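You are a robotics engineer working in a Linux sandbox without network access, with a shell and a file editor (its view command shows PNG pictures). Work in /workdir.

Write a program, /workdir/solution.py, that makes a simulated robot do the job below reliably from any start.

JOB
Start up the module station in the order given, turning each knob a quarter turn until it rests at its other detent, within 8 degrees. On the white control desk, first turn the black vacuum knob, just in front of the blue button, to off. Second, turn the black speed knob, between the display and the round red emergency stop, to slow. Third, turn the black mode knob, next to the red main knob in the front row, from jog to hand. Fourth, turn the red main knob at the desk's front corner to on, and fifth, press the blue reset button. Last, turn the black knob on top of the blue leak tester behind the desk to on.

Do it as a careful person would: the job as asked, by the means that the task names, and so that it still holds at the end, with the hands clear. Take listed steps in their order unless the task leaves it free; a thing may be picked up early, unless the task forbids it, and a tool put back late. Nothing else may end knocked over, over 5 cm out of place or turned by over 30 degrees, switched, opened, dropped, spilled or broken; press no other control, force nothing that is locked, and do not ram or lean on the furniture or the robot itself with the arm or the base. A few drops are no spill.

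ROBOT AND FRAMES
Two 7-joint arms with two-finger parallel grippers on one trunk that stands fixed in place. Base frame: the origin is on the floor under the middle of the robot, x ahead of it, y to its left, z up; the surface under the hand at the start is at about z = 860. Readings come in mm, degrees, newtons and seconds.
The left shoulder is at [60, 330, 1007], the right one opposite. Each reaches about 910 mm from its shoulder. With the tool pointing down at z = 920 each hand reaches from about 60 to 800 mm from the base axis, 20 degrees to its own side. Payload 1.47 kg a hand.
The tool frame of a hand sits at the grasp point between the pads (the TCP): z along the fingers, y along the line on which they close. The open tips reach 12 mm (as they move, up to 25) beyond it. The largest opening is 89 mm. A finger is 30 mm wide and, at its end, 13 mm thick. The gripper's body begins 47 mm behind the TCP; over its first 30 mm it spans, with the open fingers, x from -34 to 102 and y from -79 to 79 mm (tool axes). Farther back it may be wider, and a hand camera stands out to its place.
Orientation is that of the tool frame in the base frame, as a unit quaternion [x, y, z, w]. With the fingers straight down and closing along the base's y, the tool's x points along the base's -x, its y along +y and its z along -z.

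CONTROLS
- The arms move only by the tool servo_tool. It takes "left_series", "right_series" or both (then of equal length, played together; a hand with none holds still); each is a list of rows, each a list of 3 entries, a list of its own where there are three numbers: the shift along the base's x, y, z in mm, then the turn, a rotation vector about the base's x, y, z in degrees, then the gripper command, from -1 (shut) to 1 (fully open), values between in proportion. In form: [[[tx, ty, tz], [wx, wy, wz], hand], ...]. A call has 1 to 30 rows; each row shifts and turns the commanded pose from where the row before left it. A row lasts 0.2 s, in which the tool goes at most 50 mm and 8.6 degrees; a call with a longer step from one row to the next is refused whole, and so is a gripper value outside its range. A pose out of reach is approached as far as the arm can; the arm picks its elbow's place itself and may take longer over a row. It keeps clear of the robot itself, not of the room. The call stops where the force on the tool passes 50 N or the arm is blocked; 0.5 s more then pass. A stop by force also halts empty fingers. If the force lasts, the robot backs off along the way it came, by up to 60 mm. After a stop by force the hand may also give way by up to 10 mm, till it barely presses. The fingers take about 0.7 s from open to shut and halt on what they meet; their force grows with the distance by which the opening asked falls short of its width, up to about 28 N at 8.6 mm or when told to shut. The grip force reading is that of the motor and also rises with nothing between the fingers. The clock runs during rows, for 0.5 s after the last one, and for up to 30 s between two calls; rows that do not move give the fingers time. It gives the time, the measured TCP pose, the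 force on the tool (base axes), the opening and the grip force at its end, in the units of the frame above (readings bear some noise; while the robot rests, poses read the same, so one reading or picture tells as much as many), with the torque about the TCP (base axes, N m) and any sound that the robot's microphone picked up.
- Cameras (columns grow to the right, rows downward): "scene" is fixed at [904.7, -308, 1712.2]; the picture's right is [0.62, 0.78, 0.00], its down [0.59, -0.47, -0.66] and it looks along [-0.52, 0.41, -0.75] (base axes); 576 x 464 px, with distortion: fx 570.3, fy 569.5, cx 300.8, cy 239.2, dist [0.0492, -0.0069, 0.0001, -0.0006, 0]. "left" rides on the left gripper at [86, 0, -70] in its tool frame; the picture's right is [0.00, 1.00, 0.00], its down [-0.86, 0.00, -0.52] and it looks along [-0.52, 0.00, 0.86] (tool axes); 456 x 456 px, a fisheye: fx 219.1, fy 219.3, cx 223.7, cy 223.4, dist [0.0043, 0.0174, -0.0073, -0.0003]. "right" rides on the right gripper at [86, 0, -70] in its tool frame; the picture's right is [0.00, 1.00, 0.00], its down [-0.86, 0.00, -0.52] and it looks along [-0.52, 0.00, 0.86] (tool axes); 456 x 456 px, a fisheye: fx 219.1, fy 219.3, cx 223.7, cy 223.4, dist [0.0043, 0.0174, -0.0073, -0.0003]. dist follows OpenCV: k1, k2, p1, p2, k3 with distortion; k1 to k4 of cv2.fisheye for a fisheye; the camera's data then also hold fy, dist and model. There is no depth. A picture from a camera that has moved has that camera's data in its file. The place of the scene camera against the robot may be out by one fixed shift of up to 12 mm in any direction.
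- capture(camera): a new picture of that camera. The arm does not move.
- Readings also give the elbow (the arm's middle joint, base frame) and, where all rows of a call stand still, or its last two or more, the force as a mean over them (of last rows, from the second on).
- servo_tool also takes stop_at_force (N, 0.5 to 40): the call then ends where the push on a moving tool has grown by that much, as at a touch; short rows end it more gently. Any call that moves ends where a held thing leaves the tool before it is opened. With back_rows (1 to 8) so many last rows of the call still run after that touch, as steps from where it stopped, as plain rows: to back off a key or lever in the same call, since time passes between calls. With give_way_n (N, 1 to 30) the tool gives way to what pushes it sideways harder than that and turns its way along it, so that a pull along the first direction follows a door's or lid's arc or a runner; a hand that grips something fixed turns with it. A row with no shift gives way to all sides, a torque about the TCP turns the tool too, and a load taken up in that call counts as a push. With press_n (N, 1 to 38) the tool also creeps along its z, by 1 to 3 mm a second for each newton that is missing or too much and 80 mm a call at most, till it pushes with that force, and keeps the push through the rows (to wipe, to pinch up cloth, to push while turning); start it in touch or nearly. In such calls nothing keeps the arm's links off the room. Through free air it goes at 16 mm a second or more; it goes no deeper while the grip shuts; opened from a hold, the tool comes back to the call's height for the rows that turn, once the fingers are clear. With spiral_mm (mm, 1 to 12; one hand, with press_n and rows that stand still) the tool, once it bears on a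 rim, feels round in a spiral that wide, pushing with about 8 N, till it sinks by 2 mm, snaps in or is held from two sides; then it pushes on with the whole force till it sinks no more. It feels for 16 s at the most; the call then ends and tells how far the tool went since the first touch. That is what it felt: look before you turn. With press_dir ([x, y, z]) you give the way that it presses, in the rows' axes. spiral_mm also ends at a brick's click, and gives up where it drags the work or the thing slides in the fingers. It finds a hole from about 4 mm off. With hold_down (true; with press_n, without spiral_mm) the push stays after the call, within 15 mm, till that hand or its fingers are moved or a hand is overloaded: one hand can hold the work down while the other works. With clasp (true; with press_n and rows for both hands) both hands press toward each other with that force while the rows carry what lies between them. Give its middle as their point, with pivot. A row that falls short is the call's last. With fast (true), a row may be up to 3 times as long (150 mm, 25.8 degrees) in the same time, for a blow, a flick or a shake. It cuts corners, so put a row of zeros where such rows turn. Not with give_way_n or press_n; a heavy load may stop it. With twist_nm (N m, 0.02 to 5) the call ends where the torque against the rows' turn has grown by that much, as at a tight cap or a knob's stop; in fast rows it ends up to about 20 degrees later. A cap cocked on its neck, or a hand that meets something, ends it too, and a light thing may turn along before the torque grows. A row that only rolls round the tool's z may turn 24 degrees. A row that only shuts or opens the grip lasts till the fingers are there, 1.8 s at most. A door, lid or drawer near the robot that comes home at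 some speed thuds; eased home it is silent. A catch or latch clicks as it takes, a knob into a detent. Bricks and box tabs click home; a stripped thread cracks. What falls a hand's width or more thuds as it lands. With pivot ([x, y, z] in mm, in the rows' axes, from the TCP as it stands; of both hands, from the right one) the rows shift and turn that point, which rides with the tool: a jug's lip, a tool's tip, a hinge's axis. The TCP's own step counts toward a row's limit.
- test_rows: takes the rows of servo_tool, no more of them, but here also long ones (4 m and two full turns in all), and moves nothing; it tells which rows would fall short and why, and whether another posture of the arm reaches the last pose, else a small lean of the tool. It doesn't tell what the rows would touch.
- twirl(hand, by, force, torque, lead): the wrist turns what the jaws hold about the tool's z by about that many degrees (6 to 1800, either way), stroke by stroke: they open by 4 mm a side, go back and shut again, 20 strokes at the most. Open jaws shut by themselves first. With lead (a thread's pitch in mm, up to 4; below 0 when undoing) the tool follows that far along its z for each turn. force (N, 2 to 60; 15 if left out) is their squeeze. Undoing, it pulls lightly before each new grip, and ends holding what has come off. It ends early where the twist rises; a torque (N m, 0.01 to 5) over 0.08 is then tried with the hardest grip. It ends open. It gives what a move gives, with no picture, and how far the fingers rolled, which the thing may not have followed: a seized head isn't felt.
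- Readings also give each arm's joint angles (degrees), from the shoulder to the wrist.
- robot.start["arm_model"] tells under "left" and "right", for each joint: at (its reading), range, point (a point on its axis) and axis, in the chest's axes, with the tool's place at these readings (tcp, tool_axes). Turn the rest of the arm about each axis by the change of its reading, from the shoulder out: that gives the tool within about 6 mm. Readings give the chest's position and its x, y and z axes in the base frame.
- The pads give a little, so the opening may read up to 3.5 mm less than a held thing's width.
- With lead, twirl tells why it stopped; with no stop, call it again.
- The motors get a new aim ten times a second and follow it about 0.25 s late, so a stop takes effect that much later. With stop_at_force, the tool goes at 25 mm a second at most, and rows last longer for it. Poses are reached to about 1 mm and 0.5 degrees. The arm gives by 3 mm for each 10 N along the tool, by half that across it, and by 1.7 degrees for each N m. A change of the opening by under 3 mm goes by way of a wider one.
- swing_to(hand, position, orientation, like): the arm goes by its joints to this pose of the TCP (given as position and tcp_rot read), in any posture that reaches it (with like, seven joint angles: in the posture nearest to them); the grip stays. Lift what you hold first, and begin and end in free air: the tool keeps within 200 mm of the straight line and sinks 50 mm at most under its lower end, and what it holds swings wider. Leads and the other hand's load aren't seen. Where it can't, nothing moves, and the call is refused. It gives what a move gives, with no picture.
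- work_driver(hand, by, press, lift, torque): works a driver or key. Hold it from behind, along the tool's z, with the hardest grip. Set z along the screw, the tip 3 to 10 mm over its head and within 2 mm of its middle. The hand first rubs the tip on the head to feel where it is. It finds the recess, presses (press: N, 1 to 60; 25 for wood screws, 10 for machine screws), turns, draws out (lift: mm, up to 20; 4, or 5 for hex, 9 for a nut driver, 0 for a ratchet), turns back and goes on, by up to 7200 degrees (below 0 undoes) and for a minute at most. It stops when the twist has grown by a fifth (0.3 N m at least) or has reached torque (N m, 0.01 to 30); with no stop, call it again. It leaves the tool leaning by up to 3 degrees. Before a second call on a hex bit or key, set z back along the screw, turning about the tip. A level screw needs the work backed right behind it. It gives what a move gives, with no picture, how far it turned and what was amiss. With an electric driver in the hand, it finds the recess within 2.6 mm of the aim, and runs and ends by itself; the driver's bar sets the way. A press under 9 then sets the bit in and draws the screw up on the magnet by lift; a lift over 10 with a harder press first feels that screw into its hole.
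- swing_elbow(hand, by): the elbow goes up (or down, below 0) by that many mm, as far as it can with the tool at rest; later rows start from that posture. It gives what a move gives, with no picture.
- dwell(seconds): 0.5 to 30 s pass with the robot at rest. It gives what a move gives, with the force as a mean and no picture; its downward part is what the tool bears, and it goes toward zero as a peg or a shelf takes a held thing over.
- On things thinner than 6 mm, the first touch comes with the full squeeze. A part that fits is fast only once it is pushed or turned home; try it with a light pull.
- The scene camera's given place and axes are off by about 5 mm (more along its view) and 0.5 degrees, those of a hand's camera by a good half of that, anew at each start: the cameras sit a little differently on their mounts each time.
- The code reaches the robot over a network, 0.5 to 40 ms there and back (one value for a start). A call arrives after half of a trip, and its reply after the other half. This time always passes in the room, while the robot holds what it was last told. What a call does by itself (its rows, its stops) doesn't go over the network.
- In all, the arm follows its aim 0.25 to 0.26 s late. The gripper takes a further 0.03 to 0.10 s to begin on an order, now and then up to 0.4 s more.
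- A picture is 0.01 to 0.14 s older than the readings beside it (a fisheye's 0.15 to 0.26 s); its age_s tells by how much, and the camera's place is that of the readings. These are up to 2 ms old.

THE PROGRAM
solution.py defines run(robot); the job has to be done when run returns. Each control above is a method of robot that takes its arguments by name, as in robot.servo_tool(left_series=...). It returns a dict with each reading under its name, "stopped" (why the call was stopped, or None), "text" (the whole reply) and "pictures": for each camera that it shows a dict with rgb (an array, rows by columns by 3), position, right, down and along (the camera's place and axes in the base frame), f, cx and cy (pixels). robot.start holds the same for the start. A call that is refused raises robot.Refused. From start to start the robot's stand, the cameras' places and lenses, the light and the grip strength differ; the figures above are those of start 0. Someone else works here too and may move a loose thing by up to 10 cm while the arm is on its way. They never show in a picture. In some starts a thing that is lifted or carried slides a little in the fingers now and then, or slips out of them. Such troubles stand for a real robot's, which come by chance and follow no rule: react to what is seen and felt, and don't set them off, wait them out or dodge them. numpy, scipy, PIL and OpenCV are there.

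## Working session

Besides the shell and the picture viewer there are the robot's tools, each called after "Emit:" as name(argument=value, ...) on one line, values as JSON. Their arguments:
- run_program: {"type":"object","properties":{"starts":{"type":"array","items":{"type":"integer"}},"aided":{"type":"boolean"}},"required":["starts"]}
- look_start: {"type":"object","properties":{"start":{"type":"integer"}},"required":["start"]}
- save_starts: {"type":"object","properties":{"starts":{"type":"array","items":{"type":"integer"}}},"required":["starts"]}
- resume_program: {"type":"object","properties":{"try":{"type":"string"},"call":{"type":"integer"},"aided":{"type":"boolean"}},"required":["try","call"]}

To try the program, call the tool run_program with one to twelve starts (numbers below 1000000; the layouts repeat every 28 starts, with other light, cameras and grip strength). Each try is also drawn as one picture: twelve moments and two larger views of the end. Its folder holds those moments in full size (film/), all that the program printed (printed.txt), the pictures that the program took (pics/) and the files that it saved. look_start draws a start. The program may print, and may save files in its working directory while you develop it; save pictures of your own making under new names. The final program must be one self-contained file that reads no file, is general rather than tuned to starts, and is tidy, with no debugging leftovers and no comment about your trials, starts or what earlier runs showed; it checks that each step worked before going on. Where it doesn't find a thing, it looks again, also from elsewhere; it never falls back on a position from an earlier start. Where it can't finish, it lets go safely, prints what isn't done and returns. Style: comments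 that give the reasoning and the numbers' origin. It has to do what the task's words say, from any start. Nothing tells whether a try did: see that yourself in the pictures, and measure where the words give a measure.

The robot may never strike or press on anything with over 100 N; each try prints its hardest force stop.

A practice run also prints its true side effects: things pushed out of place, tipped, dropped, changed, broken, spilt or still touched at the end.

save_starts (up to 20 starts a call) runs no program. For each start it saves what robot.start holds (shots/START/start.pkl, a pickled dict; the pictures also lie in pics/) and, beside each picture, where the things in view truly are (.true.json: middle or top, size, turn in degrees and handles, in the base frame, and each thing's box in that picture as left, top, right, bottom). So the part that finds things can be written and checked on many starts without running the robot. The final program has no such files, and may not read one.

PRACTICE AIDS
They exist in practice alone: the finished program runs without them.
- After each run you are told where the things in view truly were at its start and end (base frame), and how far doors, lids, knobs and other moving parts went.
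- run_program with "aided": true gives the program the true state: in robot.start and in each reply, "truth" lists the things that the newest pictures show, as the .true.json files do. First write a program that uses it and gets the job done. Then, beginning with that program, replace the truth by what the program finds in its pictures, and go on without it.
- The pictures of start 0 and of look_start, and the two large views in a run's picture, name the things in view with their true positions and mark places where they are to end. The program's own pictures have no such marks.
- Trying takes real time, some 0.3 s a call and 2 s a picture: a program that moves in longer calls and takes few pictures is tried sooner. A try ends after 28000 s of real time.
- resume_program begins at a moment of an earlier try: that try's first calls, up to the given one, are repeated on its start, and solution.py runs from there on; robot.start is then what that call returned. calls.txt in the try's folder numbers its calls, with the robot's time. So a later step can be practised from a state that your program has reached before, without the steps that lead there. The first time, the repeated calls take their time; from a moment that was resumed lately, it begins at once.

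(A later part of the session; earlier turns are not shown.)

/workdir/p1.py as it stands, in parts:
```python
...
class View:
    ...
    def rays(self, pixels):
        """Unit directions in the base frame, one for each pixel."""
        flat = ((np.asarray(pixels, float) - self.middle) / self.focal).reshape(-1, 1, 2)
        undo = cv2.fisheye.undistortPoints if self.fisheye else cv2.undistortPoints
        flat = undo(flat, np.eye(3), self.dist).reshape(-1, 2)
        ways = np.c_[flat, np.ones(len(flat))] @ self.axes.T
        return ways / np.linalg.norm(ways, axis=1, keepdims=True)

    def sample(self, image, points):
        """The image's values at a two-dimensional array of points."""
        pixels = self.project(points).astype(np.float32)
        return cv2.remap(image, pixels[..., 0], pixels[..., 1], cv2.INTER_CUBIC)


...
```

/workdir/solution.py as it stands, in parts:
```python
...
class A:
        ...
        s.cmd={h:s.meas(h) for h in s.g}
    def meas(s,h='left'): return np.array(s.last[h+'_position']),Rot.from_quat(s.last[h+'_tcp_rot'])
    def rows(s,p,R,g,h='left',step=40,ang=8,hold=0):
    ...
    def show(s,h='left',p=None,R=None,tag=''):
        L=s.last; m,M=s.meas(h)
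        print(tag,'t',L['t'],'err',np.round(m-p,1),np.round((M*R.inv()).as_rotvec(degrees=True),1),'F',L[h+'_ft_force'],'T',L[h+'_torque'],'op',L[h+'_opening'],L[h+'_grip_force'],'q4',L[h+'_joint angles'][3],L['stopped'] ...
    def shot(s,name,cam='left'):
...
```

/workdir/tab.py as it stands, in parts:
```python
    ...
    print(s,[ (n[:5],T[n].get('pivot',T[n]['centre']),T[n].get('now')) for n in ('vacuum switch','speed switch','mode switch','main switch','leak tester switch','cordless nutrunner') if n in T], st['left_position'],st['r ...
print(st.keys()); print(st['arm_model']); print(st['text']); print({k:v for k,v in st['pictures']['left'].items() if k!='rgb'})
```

```bash
cd /workdir; cat > main.py <<'E'
"""Start up the module station: four desk knobs, the reset button, then the leak tester's knob.

The left hand does all the work, since the tester is nearer to its shoulder and a tall tool
stands on the right. Controls are first found by colour and by where the job says they lie.
Each knob is then measured from close by, using the white stripe on its bar, gripped by the
bar, turned, and read again. Units are mm and degrees; headings count counter-clockwise from
the base's x.
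"""

import itertools
from collections import namedtuple
from functools import cached_property, partial

import cv2
import numpy as np
from scipy.optimize import least_squares
from scipy.spatial.transform import Rotation
from scipy.special import ndtr

UP = np.array([0.0, 0.0, 1.0])

# A selector knob, as measured on the part: a bar of 34 x 9 on a hub of 33 diameter, with a
# white stripe along the pointing half of the bar's top.
KNOB_HEIGHT = 28.0      # top of the bar over the panel
HUB_DEPTH = 20.0        # top of the hub under the top of the bar
BAR_WIDTH = 9.0
STRIPE_START = 4.6      # from the knob's axis
STRIPE_WIDTH = 2.6

# The gripper, from its description.
FULL_OPENING = 89.0
TIP = 24.0              # nearly shut fingers end this far beyond the TCP
CAMERA = np.array([86.0, 0.0, -70.0])

WORK_OPENING = 30.0     # 10 mm of play on each side of a bar, yet clear of the neighbours
HOVER = 65.0            # TCP back from a knob's top: the tips clear all controls by 25 or more
SEARCH_RADIUS = 28.0    # under half of the 65 between two knobs, so a neighbour is never taken
OVERTURN = 2.5          # past the detent; takes up the give of pads and wrist
ANGLE_TOLERANCE = 4.0   # half of what the job allows; the stripe reads to about 1.5
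TOUCH_N = 8.0           # well over the force reading's noise, and harmless to a control
TWIST_NM = 0.5          # five times what a knob needs, so only a stop or a jam reaches it
ATTEMPTS = 3

# Close looks at a knob: the hand's heading from the desk's "away" (None: along the bar), how
# far the camera is brought over the knob, and the least lean. The stripe reads best from above
# or along the bar. The first three differ in roll and lean, which lays the camera's mounting
# error open; the others are spares.
LOOKS = ((150, 50, 20), (90, 50, 0), (None, 0, 0), (120, 70, 10), (90, 20, 0), (150, 20, 10),
         (45, 0, 0))

Patch = namedtuple("Patch", "view ray angle")
Sighting = namedtuple("Sighting", "view pixel pointer")
Desk = namedtuple("Desk", "reset main stop")


class Failed(Exception):
    """A step can't be done."""


def direction(heading):
    return np.array([np.cos(np.radians(heading)), np.sin(np.radians(heading)), 0.0])


def heading_of(vector):
    return np.degrees(np.arctan2(vector[1], vector[0]))


def wrap(angle):
    return (angle + 180.0) % 360.0 - 180.0


# ------------------------------------------------------------------------------------ seeing

class View:
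    """One picture with its camera. `mount` is the error of the camera's stated place and axes
    (shift and rotation vector, in its own axes). The left hand's views all share one such
    array, so refining it corrects them together."""

    def __init__(self, picture, mount=None):
        self.rgb = np.asarray(picture["rgb"], np.float32)
        self.stated_place = np.asarray(picture["position"], float)
        self.stated_axes = np.array([picture[k] for k in ("right", "down", "along")], float).T
        self.focal = np.array([picture["f"], picture.get("fy", picture["f"])], float)
        self.centre = np.array([picture["cx"], picture["cy"]], float)
        self.dist = np.asarray(picture.get("dist", np.zeros(5)), float)
        self.fisheye = picture.get("model") == "fisheye"
        self.mount = np.zeros(6) if mount is None else mount

    @property
    def place(self):
        return self.stated_place + self.stated_axes @ self.mount[:3]

    @property
    def axes(self):
        return self.stated_axes @ Rotation.from_rotvec(self.mount[3:], degrees=True).as_matrix()

    def project(self, points):
        """Pixels of points in the base frame. Only the hands' fisheyes are used this way."""
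        x, y, z = np.moveaxis((points - self.place) @ self.axes, -1, 0)
        radius = np.hypot(x, y) + 1e-9
        angle = np.arctan2(radius, z)
        scale = angle * np.polyval([*self.dist[3::-1], 1.0], angle ** 2) / radius
        return np.stack([x * scale, y * scale], -1) * self.focal + self.centre

    def sample(self, image, points):
        """The image's values at a two-dimensional array of points."""
        pixels = self.project(points).astype(np.float32)
        return cv2.remap(image, pixels[..., 0], pixels[..., 1], cv2.INTER_CUBIC)

    def ray(self, pixel):
        undistort = cv2.fisheye.undistortPoints if self.fisheye else cv2.undistortPoints
        flat = ((pixel - self.centre) / self.focal).reshape(1, 1, 2)
        way = self.axes @ np.append(undistort(flat, np.eye(3), self.dist), 1.0)
        return way / np.linalg.norm(way)

    @cached_property
    def colours(self):
        """Masks of the colours that matter, by ratios, so that exposure has little effect."""
        rgb = cv2.GaussianBlur(self.rgb, (0, 0), 0.7)
        # Bench, floor, robot and desk are near grey, so their median shows the colour cast.
        lit = rgb[(rgb.min(-1) > 40) & (rgb.max(-1) < 240)]
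        grey = np.median(lit, axis=0) if len(lit) else np.full(3, 128.0)
        # The small offset keeps the grain in black areas from passing as colour.
        rgb = rgb * grey.mean() / grey + 4.0
        r, g, b = np.moveaxis(rgb, -1, 0)
        return {
            "red": (r > 1.7 * g) & (r > 1.7 * b) & (r > 45),
            "yellow": (g > 1.45 * b) & (r > 1.45 * b) & (g > 0.7 * r) & (g > 55),
            "blue": (b > 1.45 * r) & (b > 1.12 * g) & (b > 50),
            "white": rgb.min(-1) > np.maximum(0.75 * rgb.max(-1), grey.mean()),
            "black": (rgb.max(-1) < 0.7 * grey.mean()) & (b < 1.3 * r),
        }

    def patches(self, colour, ground, share):
        """Compact patches of a colour, with at least that share of `ground` round them."""
        mask = self.colours[colour].astype(np.uint8)
        _, _, stats, middles = cv2.connectedComponentsWithStats(mask)
        rows, columns = np.indices(mask.shape)
        found = []
        for (_, _, width, height, area), middle in zip(stats[1:], middles[1:]):
            slender = max(width, height) > 2.5 * min(width, height)
            if area < 12 or area < 0.35 * width * height or slender:
                continue
            radius = np.sqrt(area / np.pi)
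            distance = np.hypot(columns - middle[0], rows - middle[1])
            ring = (distance > radius + 1) & (distance < 2 * radius + 3)
            if ring.any() and self.colours[ground][ring].mean() >= share:
                found.append(Patch(self, self.ray(middle), 2 * radius / self.focal[0]))
        return found


def meeting_point(patches):
    """The point nearest to the patches' rays."""
    across = [np.eye(3) - np.outer(p.ray, p.ray) for p in patches]
    return np.linalg.solve(sum(across), sum(a @ p.view.place for a, p in zip(across, patches)))


def find_things(views, colour, ground, share, diameters):
    """Middles of the things of that colour and size that two or more views agree on, the best
    supported first."""
    def fits(patch, point):
        offset = point - patch.view.place
        depth = offset @ patch.ray
        # A camera's stated place is off by some mm, and its axes by up to a degree (0.018).
        return (np.linalg.norm(offset - depth * patch.ray) < 5 + 0.018 * depth
                and diameters[0] < patch.angle * depth < diameters[1])

    patches = [p for view in views for p in view.patches(colour, ground, share)]
    groups = []
    for one, other in itertools.combinations(patches, 2):
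        # Rays under 10 degrees apart give too poor a depth.
        if one.view is not other.view and one.ray @ other.ray < np.cos(np.radians(10)):
            point = meeting_point([one, other])
            if fits(one, point) and fits(other, point):
                groups.append([p for p in patches if fits(p, point)])
    things = []
    for group in sorted(groups, key=len, reverse=True):
        point = meeting_point(group)
        if all(np.linalg.norm(point - known) > 30 for known in things):
            things.append(point)
    return things


def find_blue_buttons(views):
    """The reset button is a blue cap of 22 on the white desk."""
    return find_things(views, "blue", "white", 0.15, (13, 34))


def find_desk(views):
    """The desk's coloured controls, or None. The main knob (33 across) and the emergency stop
    (40) are both red on yellow, about as high as the blue button and within a hand's span of
    it and of each other; the main knob is the one in front."""
    reds = find_things(views, "red", "yellow", 0.03, (20, 55))
    for reset in find_blue_buttons(views):
        near = [p for p in reds if np.linalg.norm(p - reset) < 220 and abs(p[2] - reset[2]) < 55]
        if len(near) >= 2 and 80 < np.linalg.norm(near[0] - near[1]) < 180:
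            return Desk(reset, *sorted(near[:2], key=lambda p: p[0]))
    return None


def find_stripe(view, image, guess, headings):
    """The best place near the guess, at its height, for a knob's top with its pointer at one
    of the headings: (top, pointer), or None if nothing looks like it."""
    cell = 0.5
    reach, rim = int(SEARCH_RADIUS / cell), int(16 / cell)
    line = np.arange(-reach - rim, reach + rim + 1) * cell
    x, y = np.meshgrid(line, line, indexing="ij")
    level = guess + np.stack([x, y, np.zeros_like(x)], -1)
    plan = view.sample(image, level)
    white = max(np.percentile(plan, 99.5), 1.0)
    plan /= white

    # The shiny bezel can pass for a stripe, but then no dark hub lies beneath.
    disc = (np.hypot(x, y) <= 14)[reach:-reach, reach:-reach].astype(np.float32)
    beneath = view.sample(image, level - HUB_DEPTH * UP) / white
    hub = cv2.filter2D(beneath, -1, disc / disc.sum())[rim:-rim, rim:-rim]

    def on_bar(pointer, lengthwise, sideways):
        """The brightness at these spots of the bar's top, for every place of the knob."""
        spots = [a * direction(pointer) + s * direction(pointer + 90)
                 for a in lengthwise for s in sideways]
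        corners = rim + np.round(np.array(spots)[:, :2] / cell).astype(int)
        return np.array([plan[i:i + 2 * reach + 1, j:j + 2 * reach + 1] for i, j in corners])

    stripe, tail = range(6, 15, 2), range(-14, 2, 3)
    candidates = []
    for pointer in headings:
        light = on_bar(pointer, stripe, [0]).min(0)
        dark = np.max([on_bar(pointer, stripe, [-3]).mean(0), on_bar(pointer, stripe, [3]).mean(0),
                       on_bar(pointer, tail, [-2, 0, 2]).max(0)], axis=0)
        contrast = (light - dark) / (np.abs(light) + 0.2)
        score = contrast - 2 * hub
        at = np.unravel_index(score.argmax(), score.shape)
        candidates.append((score[at], contrast[at], pointer, at))
    _, contrast, pointer, (i, j) = max(candidates)
    # A sharp stripe has a contrast of about 0.7; blur can halve that, grain gives under 0.1.
    return (level[i + rim, j + rim], pointer) if contrast > 0.2 else None


def read_knob(view, guess, headings):
    """A knob's (top, pointer) in one view, at the guess's height, or None. A blurred stripe is
    fitted to the bar's top. Only its inner end is used for the place, as the outer one can
    merge with the white desk."""
    # In 2G - R the red bar is as dark as a black one, and white stays white.
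    image = np.maximum(2 * view.rgb[..., 1] - view.rgb[..., 0], 0)
    found = find_stripe(view, image, guess, headings)
    if found is None:
        return None
    top, pointer = found
    along, across = np.meshgrid(np.arange(-7.5, 9.6, 0.5), np.arange(-2.75, 2.8, 0.5))

    def misfit(values, seen):
        ahead, aside, slope, blur, floor, gain = values
        off = across - aside - slope * along
        band = ndtr((off + STRIPE_WIDTH / 2) / blur) - ndtr((off - STRIPE_WIDTH / 2) / blur)
        return (floor + gain * band * ndtr((along - ahead) / blur) - seen).ravel()

    for _ in range(2):
        forward, left = direction(pointer), direction(pointer + 90)
        start = top + STRIPE_START * forward
        seen = view.sample(image, start + along[..., None] * forward + across[..., None] * left)
        fit = least_squares(misfit, [0, 0, 0, 0.8, 0.1, 1], args=(seen / max(seen.max(), 1.0),),
                            bounds=([-4, -2, -0.3, 0.2, 0, 0.2], [4, 2, 0.3, 2.5, 0.7, 4]))
        ahead, aside, slope = fit.x[:3]
        pointer += np.degrees(np.arctan(slope))
        top = start + ahead * forward + aside * left - STRIPE_START * direction(pointer)
    return top, pointer


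def adjust(mount, knobs):
    """Fit the camera's mount (in place) and the knobs' tops to all sightings. `knobs` lists
    (top, sightings). Gives the last knob's top and its sightings' misses in pixels."""
    def misses(values):
        mount[:] = values[:6]
        return np.array([s.view.project(top) - s.pixel
                         for top, (_, sightings) in zip(values[6:].reshape(-1, 3), knobs)
                         for s in sightings])

    def weighted(values):
        # A stripe reads to half a pixel; the mount is stated to about 3 mm and 0.4 degrees.
        return np.r_[misses(values).ravel() / 0.5, values[:3] / 3.0, values[3:6] / 0.4]

    fit = least_squares(weighted, np.concatenate([mount] + [top for top, _ in knobs]),
                        loss="soft_l1")
    return fit.x[-3:], np.linalg.norm(misses(fit.x), axis=1)[-len(knobs[-1][1]):]


# ------------------------------------------------------------------------------------ moving

class Hand:
    """Moves one hand. Every move starts from the measured pose and is checked against it,
    because the arm settles up to 3 mm off, and falls short without a stop when stretched."""

    def __init__(self, robot, side):
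        self.robot, self.side = robot, side
        self.reading = robot.start
        self.opening = FULL_OPENING
        self.clicked = False

        model = robot.start["arm_model"][side]
        joints = np.array(model["point"], float)
        self.shoulder = robot.start["chest position"] + joints[1] @ robot.start["chest axes"]
        self.span = np.linalg.norm(joints[3] - joints[1]) + np.linalg.norm(joints[5] - joints[3])
        # From the wrist's joint, the TCP lies so far along the tool and so far beside that.
        wrist_to_tcp = model["tcp"] - joints[5]
        self.length = np.linalg.norm(model["tcp"] - joints[6]) + abs(
            (joints[6] - joints[5]) @ model["axis"][6])
        self.crank = np.sqrt(max(wrist_to_tcp @ wrist_to_tcp - self.length ** 2, 0.0))

    def read(self, name):
        return np.array(self.reading[f"{self.side}_{name}"], float)

    @property
    def position(self):
        return self.read("position")

    @property
    def orientation(self):
        return Rotation.from_quat(self.read("tcp_rot"))

    def facing(self, place, heading, lean):
        """The orientation that points down, leaning away from the shoulder, with the pads
        parallel to a level line of that heading and the camera behind."""
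        outward = direction(heading_of(place - self.shoulder))
        z = np.sin(np.radians(lean)) * outward - np.cos(np.radians(lean)) * UP
        y = np.cross(direction(heading), z)
        y /= np.linalg.norm(y)
        return Rotation.from_matrix(np.c_[np.cross(y, z), y, z])

    def reaches(self, position, orientation):
        """Whether the wrist stays within 97.5 % of the arm's span, which leaves the elbow bent
        by 25 degrees."""
        z = orientation.apply(UP)
        offset = position - self.length * z - self.shoulder
        beside = np.linalg.norm(np.cross(offset, z)) - self.crank
        return np.hypot(offset @ z, beside) < 0.975 * self.span

    def play(self, shift=(0, 0, 0), turn=(0, 0, 0), step=30.0, turn_step=8.0, **limits):
        """Shift and turn evenly, then rest for a row, so that the picture that may follow is
        of a still arm. False if the call was stopped."""
        count = int(max(1, np.ceil(np.linalg.norm(shift) / step),
                        np.ceil(np.linalg.norm(turn) / turn_step)))
        grip = float(2 * self.opening / FULL_OPENING - 1)
        rows = [[np.divide(shift, count).tolist(), np.divide(turn, count).tolist(), grip]] * count
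        rows.append([[0, 0, 0], [0, 0, 0], grip])
        for first in range(0, len(rows), 30):
            series = {f"{self.side}_series": rows[first:first + 30]}
            self.reading = self.robot.servo_tool(**series, **limits)
            self.clicked |= "click" in str(self.reading.get("heard"))
            if self.reading["stopped"]:
                return False
        return True

    def set_opening(self, opening):
        self.opening = opening
        self.play()

    def error(self, position, orientation):
        return (position - self.position,
                (orientation * self.orientation.inv()).as_rotvec(degrees=True))

    def try_move(self, position, orientation, within=5.0, **limits):
        """Go to a pose, correcting up to three times. False if stopped or left well short."""
        for _ in range(4):
            if not self.play(*self.error(position, orientation), **limits):
                return False
            shift, turn = map(np.linalg.norm, self.error(position, orientation))
            if shift < within and turn < 1.5:
                return True
        return shift < within + 2.0 and turn < 2.0

    def move(self, position, orientation, **limits):
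        if not self.try_move(position, orientation, **limits):
            reason = self.reading["stopped"] or "it falls short"
            raise Failed(f"the {self.side} hand can't get to {np.round(position)}: {reason}")

    def back_off(self, distance):
        return self.play(-distance * self.orientation.apply(UP), step=15.0)


# ----------------------------------------------------------------------------------- the job

class Station:
    """The steps of the start-up, and what has been learnt about the station so far."""

    def __init__(self, robot):
        self.robot = robot
        self.hand = Hand(robot, "left")
        self.home = self.hand.position, self.hand.orientation
        self.mount = np.zeros(6)
        self.measured = []      # (top, sightings) of the knobs so far, for the mount's sake
        self.first_views = [View(picture) for picture in robot.start["pictures"].values()]
        self.desk_views = []
        self.desk = None
        self.away = 0.0         # heading from the desk's front to its back

    def capture(self):
        return View(self.robot.capture(camera="left")["pictures"]["left"], self.mount)

    def look_from(self, position, orientation):
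        self.hand.move(position, orientation)
        return self.capture()

    # The desk as a whole

    def park_right_hand(self):
        """High and in front of its own shoulder, it is out of the left arm's way."""
        right = Hand(self.robot, "right")
        height = max(right.position[2], right.shoulder[2] + 250)
        right.move(np.array([right.shoulder[0] + 240, right.shoulder[1], height]),
                   right.orientation)

    def survey_desk(self):
        """Find the desk from afar, then place its coloured controls from 170 above."""
        views = list(self.first_views)
        desk = find_desk(views)
        # The fingers may hide a control, so sweep sideways at the hand's starting height.
        for y in (30.0, 300.0, -100.0, 160.0):
            if desk is None:
                views.append(self.look_from(np.array([330.0, y, self.home[0][2]]), self.home[1]))
                desk = find_desk(views)
        if desk is None:
            raise Failed("the control desk is not to be seen")

        middle = np.mean(desk, axis=0)
        for heading, offset in ((0, [-40, 10, 170]), (90, [10, -30, 170]), (90, [-50, 20, 200])):
            orientation = self.hand.facing(middle, heading, 0)
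            position = middle + offset - orientation.apply(CAMERA)
            self.desk_views.append(self.look_from(position, orientation))
            self.desk = find_desk(self.desk_views)
            if self.desk is not None:
                break
        else:
            self.desk = find_desk(views + self.desk_views) or desk
        # The emergency stop sits behind the main knob, to within a few degrees.
        self.away = heading_of(self.desk.stop - self.desk.main)

    def desk_knob_guess(self, name):
        """Where the job's words put a knob's top. The front row runs left from the main knob,
        by the mode knob, to the vacuum knob in front of the blue button. The speed knob is
        beside the emergency stop, halfway to the blue button's column, where the display is."""
        reset, main, stop = self.desk
        left = direction(self.away + 90)
        row = left * ((reset - main) @ left)
        x, y, _ = {"main": main, "mode": main + row / 2, "vacuum": main + row,
                   "speed": stop + row / 2}[name]
        # A knob's patch of colour is centred at about half its height.
        return np.array([x, y, main[2] + KNOB_HEIGHT / 2])

    # Knobs

    def hover_pose(self, top, heading, lean, over=0.0):
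        """The tool aimed at a knob from HOVER back, moved by `over` to bring the camera above."""
        orientation = self.hand.facing(top, heading, lean)
        return top - HOVER * orientation.apply(UP) + over * direction(heading), orientation

    def grip_pose(self, top, heading, lean):
        """Upright, the tips go 12 down the bar's 20. Leaning, one corner hangs lower, so they
        go less deep. The tool's axis crosses the knob's halfway down what the pads cover."""
        orientation = self.hand.facing(top, heading, lean)
        depth = 12.0 - 9.0 * np.sin(np.radians(lean))
        return top - depth / 2 * UP + (depth / 2 - TIP) * orientation.apply(UP), orientation

    def lean_for(self, top):
        """The least lean that brings a knob within reach. Beyond 40 degrees the pads can no
        longer get down both sides of the bar."""
        for lean in range(41):
            if all(self.hand.reaches(*pose(top, self.away, lean))
                   for pose in (self.grip_pose, self.hover_pose)):
                return lean
        raise Failed("the knob is out of reach")

    def look_at_knob(self, top, pointer, look):
        """One close look. Gives a sighting of the knob near `top`, or None."""
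        heading, over, lean = look
        heading = pointer if heading is None else self.away + heading
        view = self.look_from(*self.hover_pose(top, heading, max(lean, self.lean_for(top)), over))
        # The bezels' two ticks are at "away" and at "left", and a pointer stays between them.
        found = read_knob(view, top, self.away + np.arange(-18, 109, 6))
        return found and Sighting(view, view.project(found[0]), found[1])

    def measure_knob(self, guess):
        """The knob's (top, pointer) once three looks agree on it, else None."""
        self.hand.opening = WORK_OPENING
        top, pointer, sightings = guess, self.away, []
        for look in LOOKS:
            sighting = self.look_at_knob(top, pointer, look)
            if sighting is None:
                continue
            sightings.append(sighting)
            agreed = max(([s for s in sightings if abs(s.pointer - other.pointer) < 5]
                          for other in sightings), key=len)
            while len(agreed) >= 2:
                before = self.mount.copy()
                fitted, misses = adjust(self.mount, self.measured + [(top, agreed)])
                # Three pixels are under 2 mm here. A far different height is another thing.
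                if misses.max() < 3 and abs(fitted[2] - guess[2]) < 20:
                    top, pointer = fitted, float(np.median([s.pointer for s in agreed]))
                    break
                self.mount[:] = before
                del agreed[misses.argmax()]
            if len(agreed) >= 3:
                self.measured.append((top, agreed))
                return top, pointer
        return None

    def stroke(self, top, pointer, target):
        """Grip the bar, roll the hand till the bar is at the target, let go and back off."""
        hand, lean = self.hand, self.lean_for(top)
        slant = np.sin(np.radians(lean))
        position, orientation = self.grip_pose(top, pointer, lean)
        hand.move(*self.hover_pose(top, pointer, lean))
        if hand.try_move(position, orientation, within=1.2, stop_at_force=TOUCH_N):
            # Slanted pads meet a wider bar. Asking for 6 less than that squeezes with 20 N.
            asked = BAR_WIDTH + 8.0 * slant - 6.0
            hand.set_opening(asked)
            if asked + 1.5 < hand.read("opening") < asked + 14.0:
                # The lean stays as it is, since the arm has no reach to swing it round; the
                # slanted pads then creep up the bar, which a slow sinking counters.
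                end = hand.facing(top, target + OVERTURN * np.sign(target - pointer), lean)
                roll = (end * orientation.inv()).as_rotvec(degrees=True)
                hand.play(-8.0 * slant * UP, roll, turn_step=5.0, twist_nm=TWIST_NM)
            hand.set_opening(WORK_OPENING)
        hand.back_off(HOVER - TIP)

    def rests_at(self, top, target):
        """Whether the knob, let go of, is seen to point at the target."""
        for look in ((None, 0, 0), (90, 50, 0), (150, 50, 20)):
            sighting = self.look_at_knob(top, target, look)
            if sighting and abs(sighting.pointer - target) <= ANGLE_TOLERANCE:
                return True
        return False

    def turn_knob(self, top, pointer):
        """Turn a measured knob to its other detent: from "away" to "left" or the reverse."""
        target = pointer + (90.0 if pointer < self.away + 45 else -90.0)
        for _ in range(ATTEMPTS):
            self.stroke(top, pointer, target)
            if self.rests_at(top, target):
                return
            found = self.measure_knob(top)
            if found is None:
                raise Failed("the knob can't be read after turning it")
            top, pointer = found
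            if abs(pointer - target) <= ANGLE_TOLERANCE:
                return
        raise Failed(f"the knob stays {abs(pointer - target):.0f} degrees from its detent")

    def turn_desk_knob(self, name):
        found = self.measure_knob(self.desk_knob_guess(name))
        if found is None:
            self.rise()
            self.first_views, self.desk_views = [self.capture()], []
            self.survey_desk()
            found = self.measure_knob(self.desk_knob_guess(name))
        if found is None:
            raise Failed(f"the {name} knob is not to be seen")
        self.turn_knob(*found)

    def turn_tester_knob(self):
        """The knob is the black thing on blue behind the desk that is wider than a push button
        (22) and bears a stripe. The hand seeks it from 230 or more above the desk, well over
        the tester, and on the blue button's side, away from the tall tool."""
        self.rise()
        reset, ahead, left = self.desk.reset, direction(self.away), direction(self.away + 90)
        views, tried = list(self.first_views), []
        for number, (forward, aside, height, heading) in enumerate((
                (60, 0, 230, 90), (60, 0, 230, 155), (110, 60, 250, 125), (0, 0, 270, 45))):
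            position = reset + forward * ahead + aside * left + height * UP
            self.hand.opening = FULL_OPENING
            views.append(self.look_from(
                position, self.hand.facing(position, self.away + heading, 30)))
            if number == 0:
                continue
            for middle in find_things(views, "black", "blue", 0.3, (28, 55)):
                behind = (middle - self.desk.stop) @ ahead > 60
                if not behind or not 0 < middle[2] - reset[2] < 180 or any(
                        np.linalg.norm(middle - other) < 10 for other in tried):
                    continue
                tried.append(middle)
                found = self.measure_knob(middle + KNOB_HEIGHT / 2 * UP)
                if found is not None:
                    self.turn_knob(*found)
                    return
        raise Failed("the leak tester's knob is not to be seen")

    # The reset button

    def measure_button(self):
        """The blue cap's middle, from fresh close looks with the camera's mount now known."""
        guess, views = self.desk.reset, []
        for heading, over in ((90, 70), (90, 0), (150, 50), (0, 0)):
            # Hover as over a knob, whose top is higher than the cap.
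            views.append(self.look_from(*self.hover_pose(
                guess + KNOB_HEIGHT / 2 * UP, self.away + heading, 0, over)))
            for middle in find_blue_buttons(views):
                if np.linalg.norm(middle - guess) < SEARCH_RADIUS:
                    return middle
        raise Failed("the reset button is not to be seen")

    def press_reset(self):
        """Press with shut fingers, their thin side toward the display just behind the button."""
        hand = self.hand
        hand.opening = 0.0
        for _ in range(ATTEMPTS):
            cap = self.measure_button()
            orientation = hand.facing(cap, self.away + 90, 0)
            hand.move(cap + HOVER * UP, orientation)
            hand.clicked = False
            pressed = False
            if hand.try_move(cap + (TIP + 10) * UP, orientation, 1.5, stop_at_force=TOUCH_N):
                # The cap's spring is soft, so the touch comes at the end of its 4 of travel.
                # Another 4 asked of the yielding arm hold it there with some 6 N more.
                if not hand.play(-22 * UP, step=2.0, stop_at_force=TOUCH_N):
                    hand.play(-4 * UP, step=2.0)
                    sunk = cap[2] - (hand.position[2] - TIP)
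                    pressed = hand.clicked or (hand.read("ft_force")[2] > 4 and 1 < sunk < 6)
            hand.back_off(HOVER - TIP)
            if pressed:
                return
        raise Failed("the reset button neither clicked nor went down")

    # Getting clear

    def rise(self):
        """From over the desk, go straight up to where the hand may lean freely."""
        x, y, _ = self.hand.position
        self.hand.move(np.array([x, y, self.desk.reset[2] + 130]), self.hand.orientation)

    def withdraw(self):
        """Let go, draw back along the fingers, and return to the starting pose."""
        hand = self.hand
        if hand.opening < WORK_OPENING:
            hand.set_opening(WORK_OPENING)
        if hand.position[2] < self.home[0][2] - 50:
            hand.back_off(40.0)
        hand.move(*self.home)


def run(robot):
    station = Station(robot)
    steps = [
        ("vacuum knob to off", partial(station.turn_desk_knob, "vacuum")),
        ("speed knob to slow", partial(station.turn_desk_knob, "speed")),
        ("mode knob to hand", partial(station.turn_desk_knob, "mode")),
        ("main knob to on", partial(station.turn_desk_knob, "main")),
        ("press reset", station.press_reset),
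        ("leak tester to on", station.turn_tester_knob),
    ]
    try:
        station.park_right_hand()
        station.survey_desk()
        # The order matters, so a step that fails ends the job.
        while steps:
            name, step = steps[0]
            step()
            print("Done:", name)
            del steps[0]
    except (Failed, robot.Refused) as reason:
        print(f"Stopped, because {reason}. Not done:", ", ".join(name for name, _ in steps))
    try:
        station.withdraw()
    except (Failed, robot.Refused) as reason:
        print(f"The hand is not back at rest, because {reason}.")
E
cat > dev.py <<'E'

# ---- development log
_run = run
def run(robot):
    import time
    log = open("log.txt", "w")
    def say(*a): print(*a, file=log, flush=True)
    class Spy:
        start = robot.start; Refused = robot.Refused
        def capture(s, **k): return robot.capture(**k)
        def servo_tool(s, **k):
            r = robot.servo_tool(**k); h = "left" if "left_series" in k else "right"; rows = k[h + "_series"]
            say(r["t"], h[0], len(rows), np.sum([x[0] for x in rows], 0).round(1), np.sum([x[1] for x in rows], 0).round(0), "->", r[h + "_position"], "F", r[h + "_ft_force"], "Tz", r[h + "_torque"][2], "op", r[h + "_opening"], "q4,7", r[h + "_joint angles"][3::3], r.get("heard", ""), (r["stopped"] or "")[:70])
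            return r
    def spy(owner, name, show):
        f = getattr(owner, name) if owner else globals()[name]
        def g(*a, **k):
            r = f(*a, **k); say("   #", name, show(a, r)); return r
        setattr(owner, name, g) if owner else globals().__setitem__(name, g)
    rd = lambda r: r and (r[0].round(1).tolist(), round(float(r[1]), 1))
    spy(None, "read_knob", lambda a, r: (a[1].round(1).tolist(), rd(r)))
    spy(None, "adjust", lambda a, r: (a[0].round(2).tolist(), r[0].round(1).tolist(), r[1].round(1).tolist()))
    spy(None, "find_things", lambda a, r: (len(a[0]), a[1], [p.round().tolist() for p in r]))
    spy(Station, "measure_knob", lambda a, r: rd(r))
    spy(Station, "measure_button", lambda a, r: r.round(1).tolist())
    spy(Station, "stroke", lambda a, r: (a[0].lean_for(a[1]), round(a[2], 1), round(a[3], 1)))
    _run(Spy())
E
python3 - <<'E'
import pickle,numpy as np,main
class R: start=pickle.load(open('/workdir/shots/57/start.pkl','rb'))
for s in ('left','right'):
    h=main.Hand(R,s); print(h.shoulder,h.span,h.length,h.crank)
R.start['pictures']
st=main.Station(R)
for y in (10,60,110): print(st.lean_for(np.array([780.,y,1038])), st.lean_for(np.array([600.,y-16,943])))
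# tester blobs on recorded views
for s,dy in ((2,50),(56,0),(106,50),(27,50),(15,50),(10,100)):
    S={n:p for n,p,r in pickle.load(open(f'runs/006_start{s}/x_shots.pkl','rb'))}
    V=[main.View(p) for p in pickle.load(open(f'shots/{s}/start.pkl','rb'))['pictures'].values()]
    print(s,[[(p-[0,dy,0]).round().tolist() for p in main.find_things(v,"black","blue",.3,(28,55))] for v in (V+[main.View(S[n]) for n in ('T2','T3')],[main.View(S[n]) for n in ('T2','T3')])], [(p-[0,dy,0]).round().tolist() for p in main.find_desk([main.View(S[n]) for n in ('V1','V2')])])
E
cat main.py dev.py > solution.py
```

```text
[  59.966  329.888 1007.1  ] 648.9040982671124 246.80503000000002 76.00399441278788
[  59.834 -330.112 1007.1  ] 648.8596985716733 246.8 75.94972021014956
30 0
26 0
23 0
2 [[[781.0, 8.0, 1015.0]], [[783.0, 9.0, 1014.0]]] [[549.0, 52.0, 912.0], [466.0, -88.0, 918.0], [591.0, -81.0, 941.0]]
56 [[[781.0, 6.0, 1015.0]], [[784.0, 6.0, 1012.0]]] [[550.0, 57.0, 904.0], [460.0, -92.0, 912.0], [595.0, -87.0, 933.0]]
106 [[[790.0, 10.0, 1009.0], [817.0, 112.0, 949.0]], [[781.0, 10.0, 1021.0]]] [[549.0, 45.0, 924.0], [471.0, -85.0, 934.0], [587.0, -79.0, 955.0]]
27 [[[775.0, 9.0, 1019.0]], [[779.0, 9.0, 1010.0]]] [[545.0, 48.0, 928.0], [467.0, -81.0, 932.0], [584.0, -75.0, 953.0]]Traceback (most recent call last):
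  File "<stdin>", line 12, in <module>
TypeError: 'NoneType' object is not iterable
```

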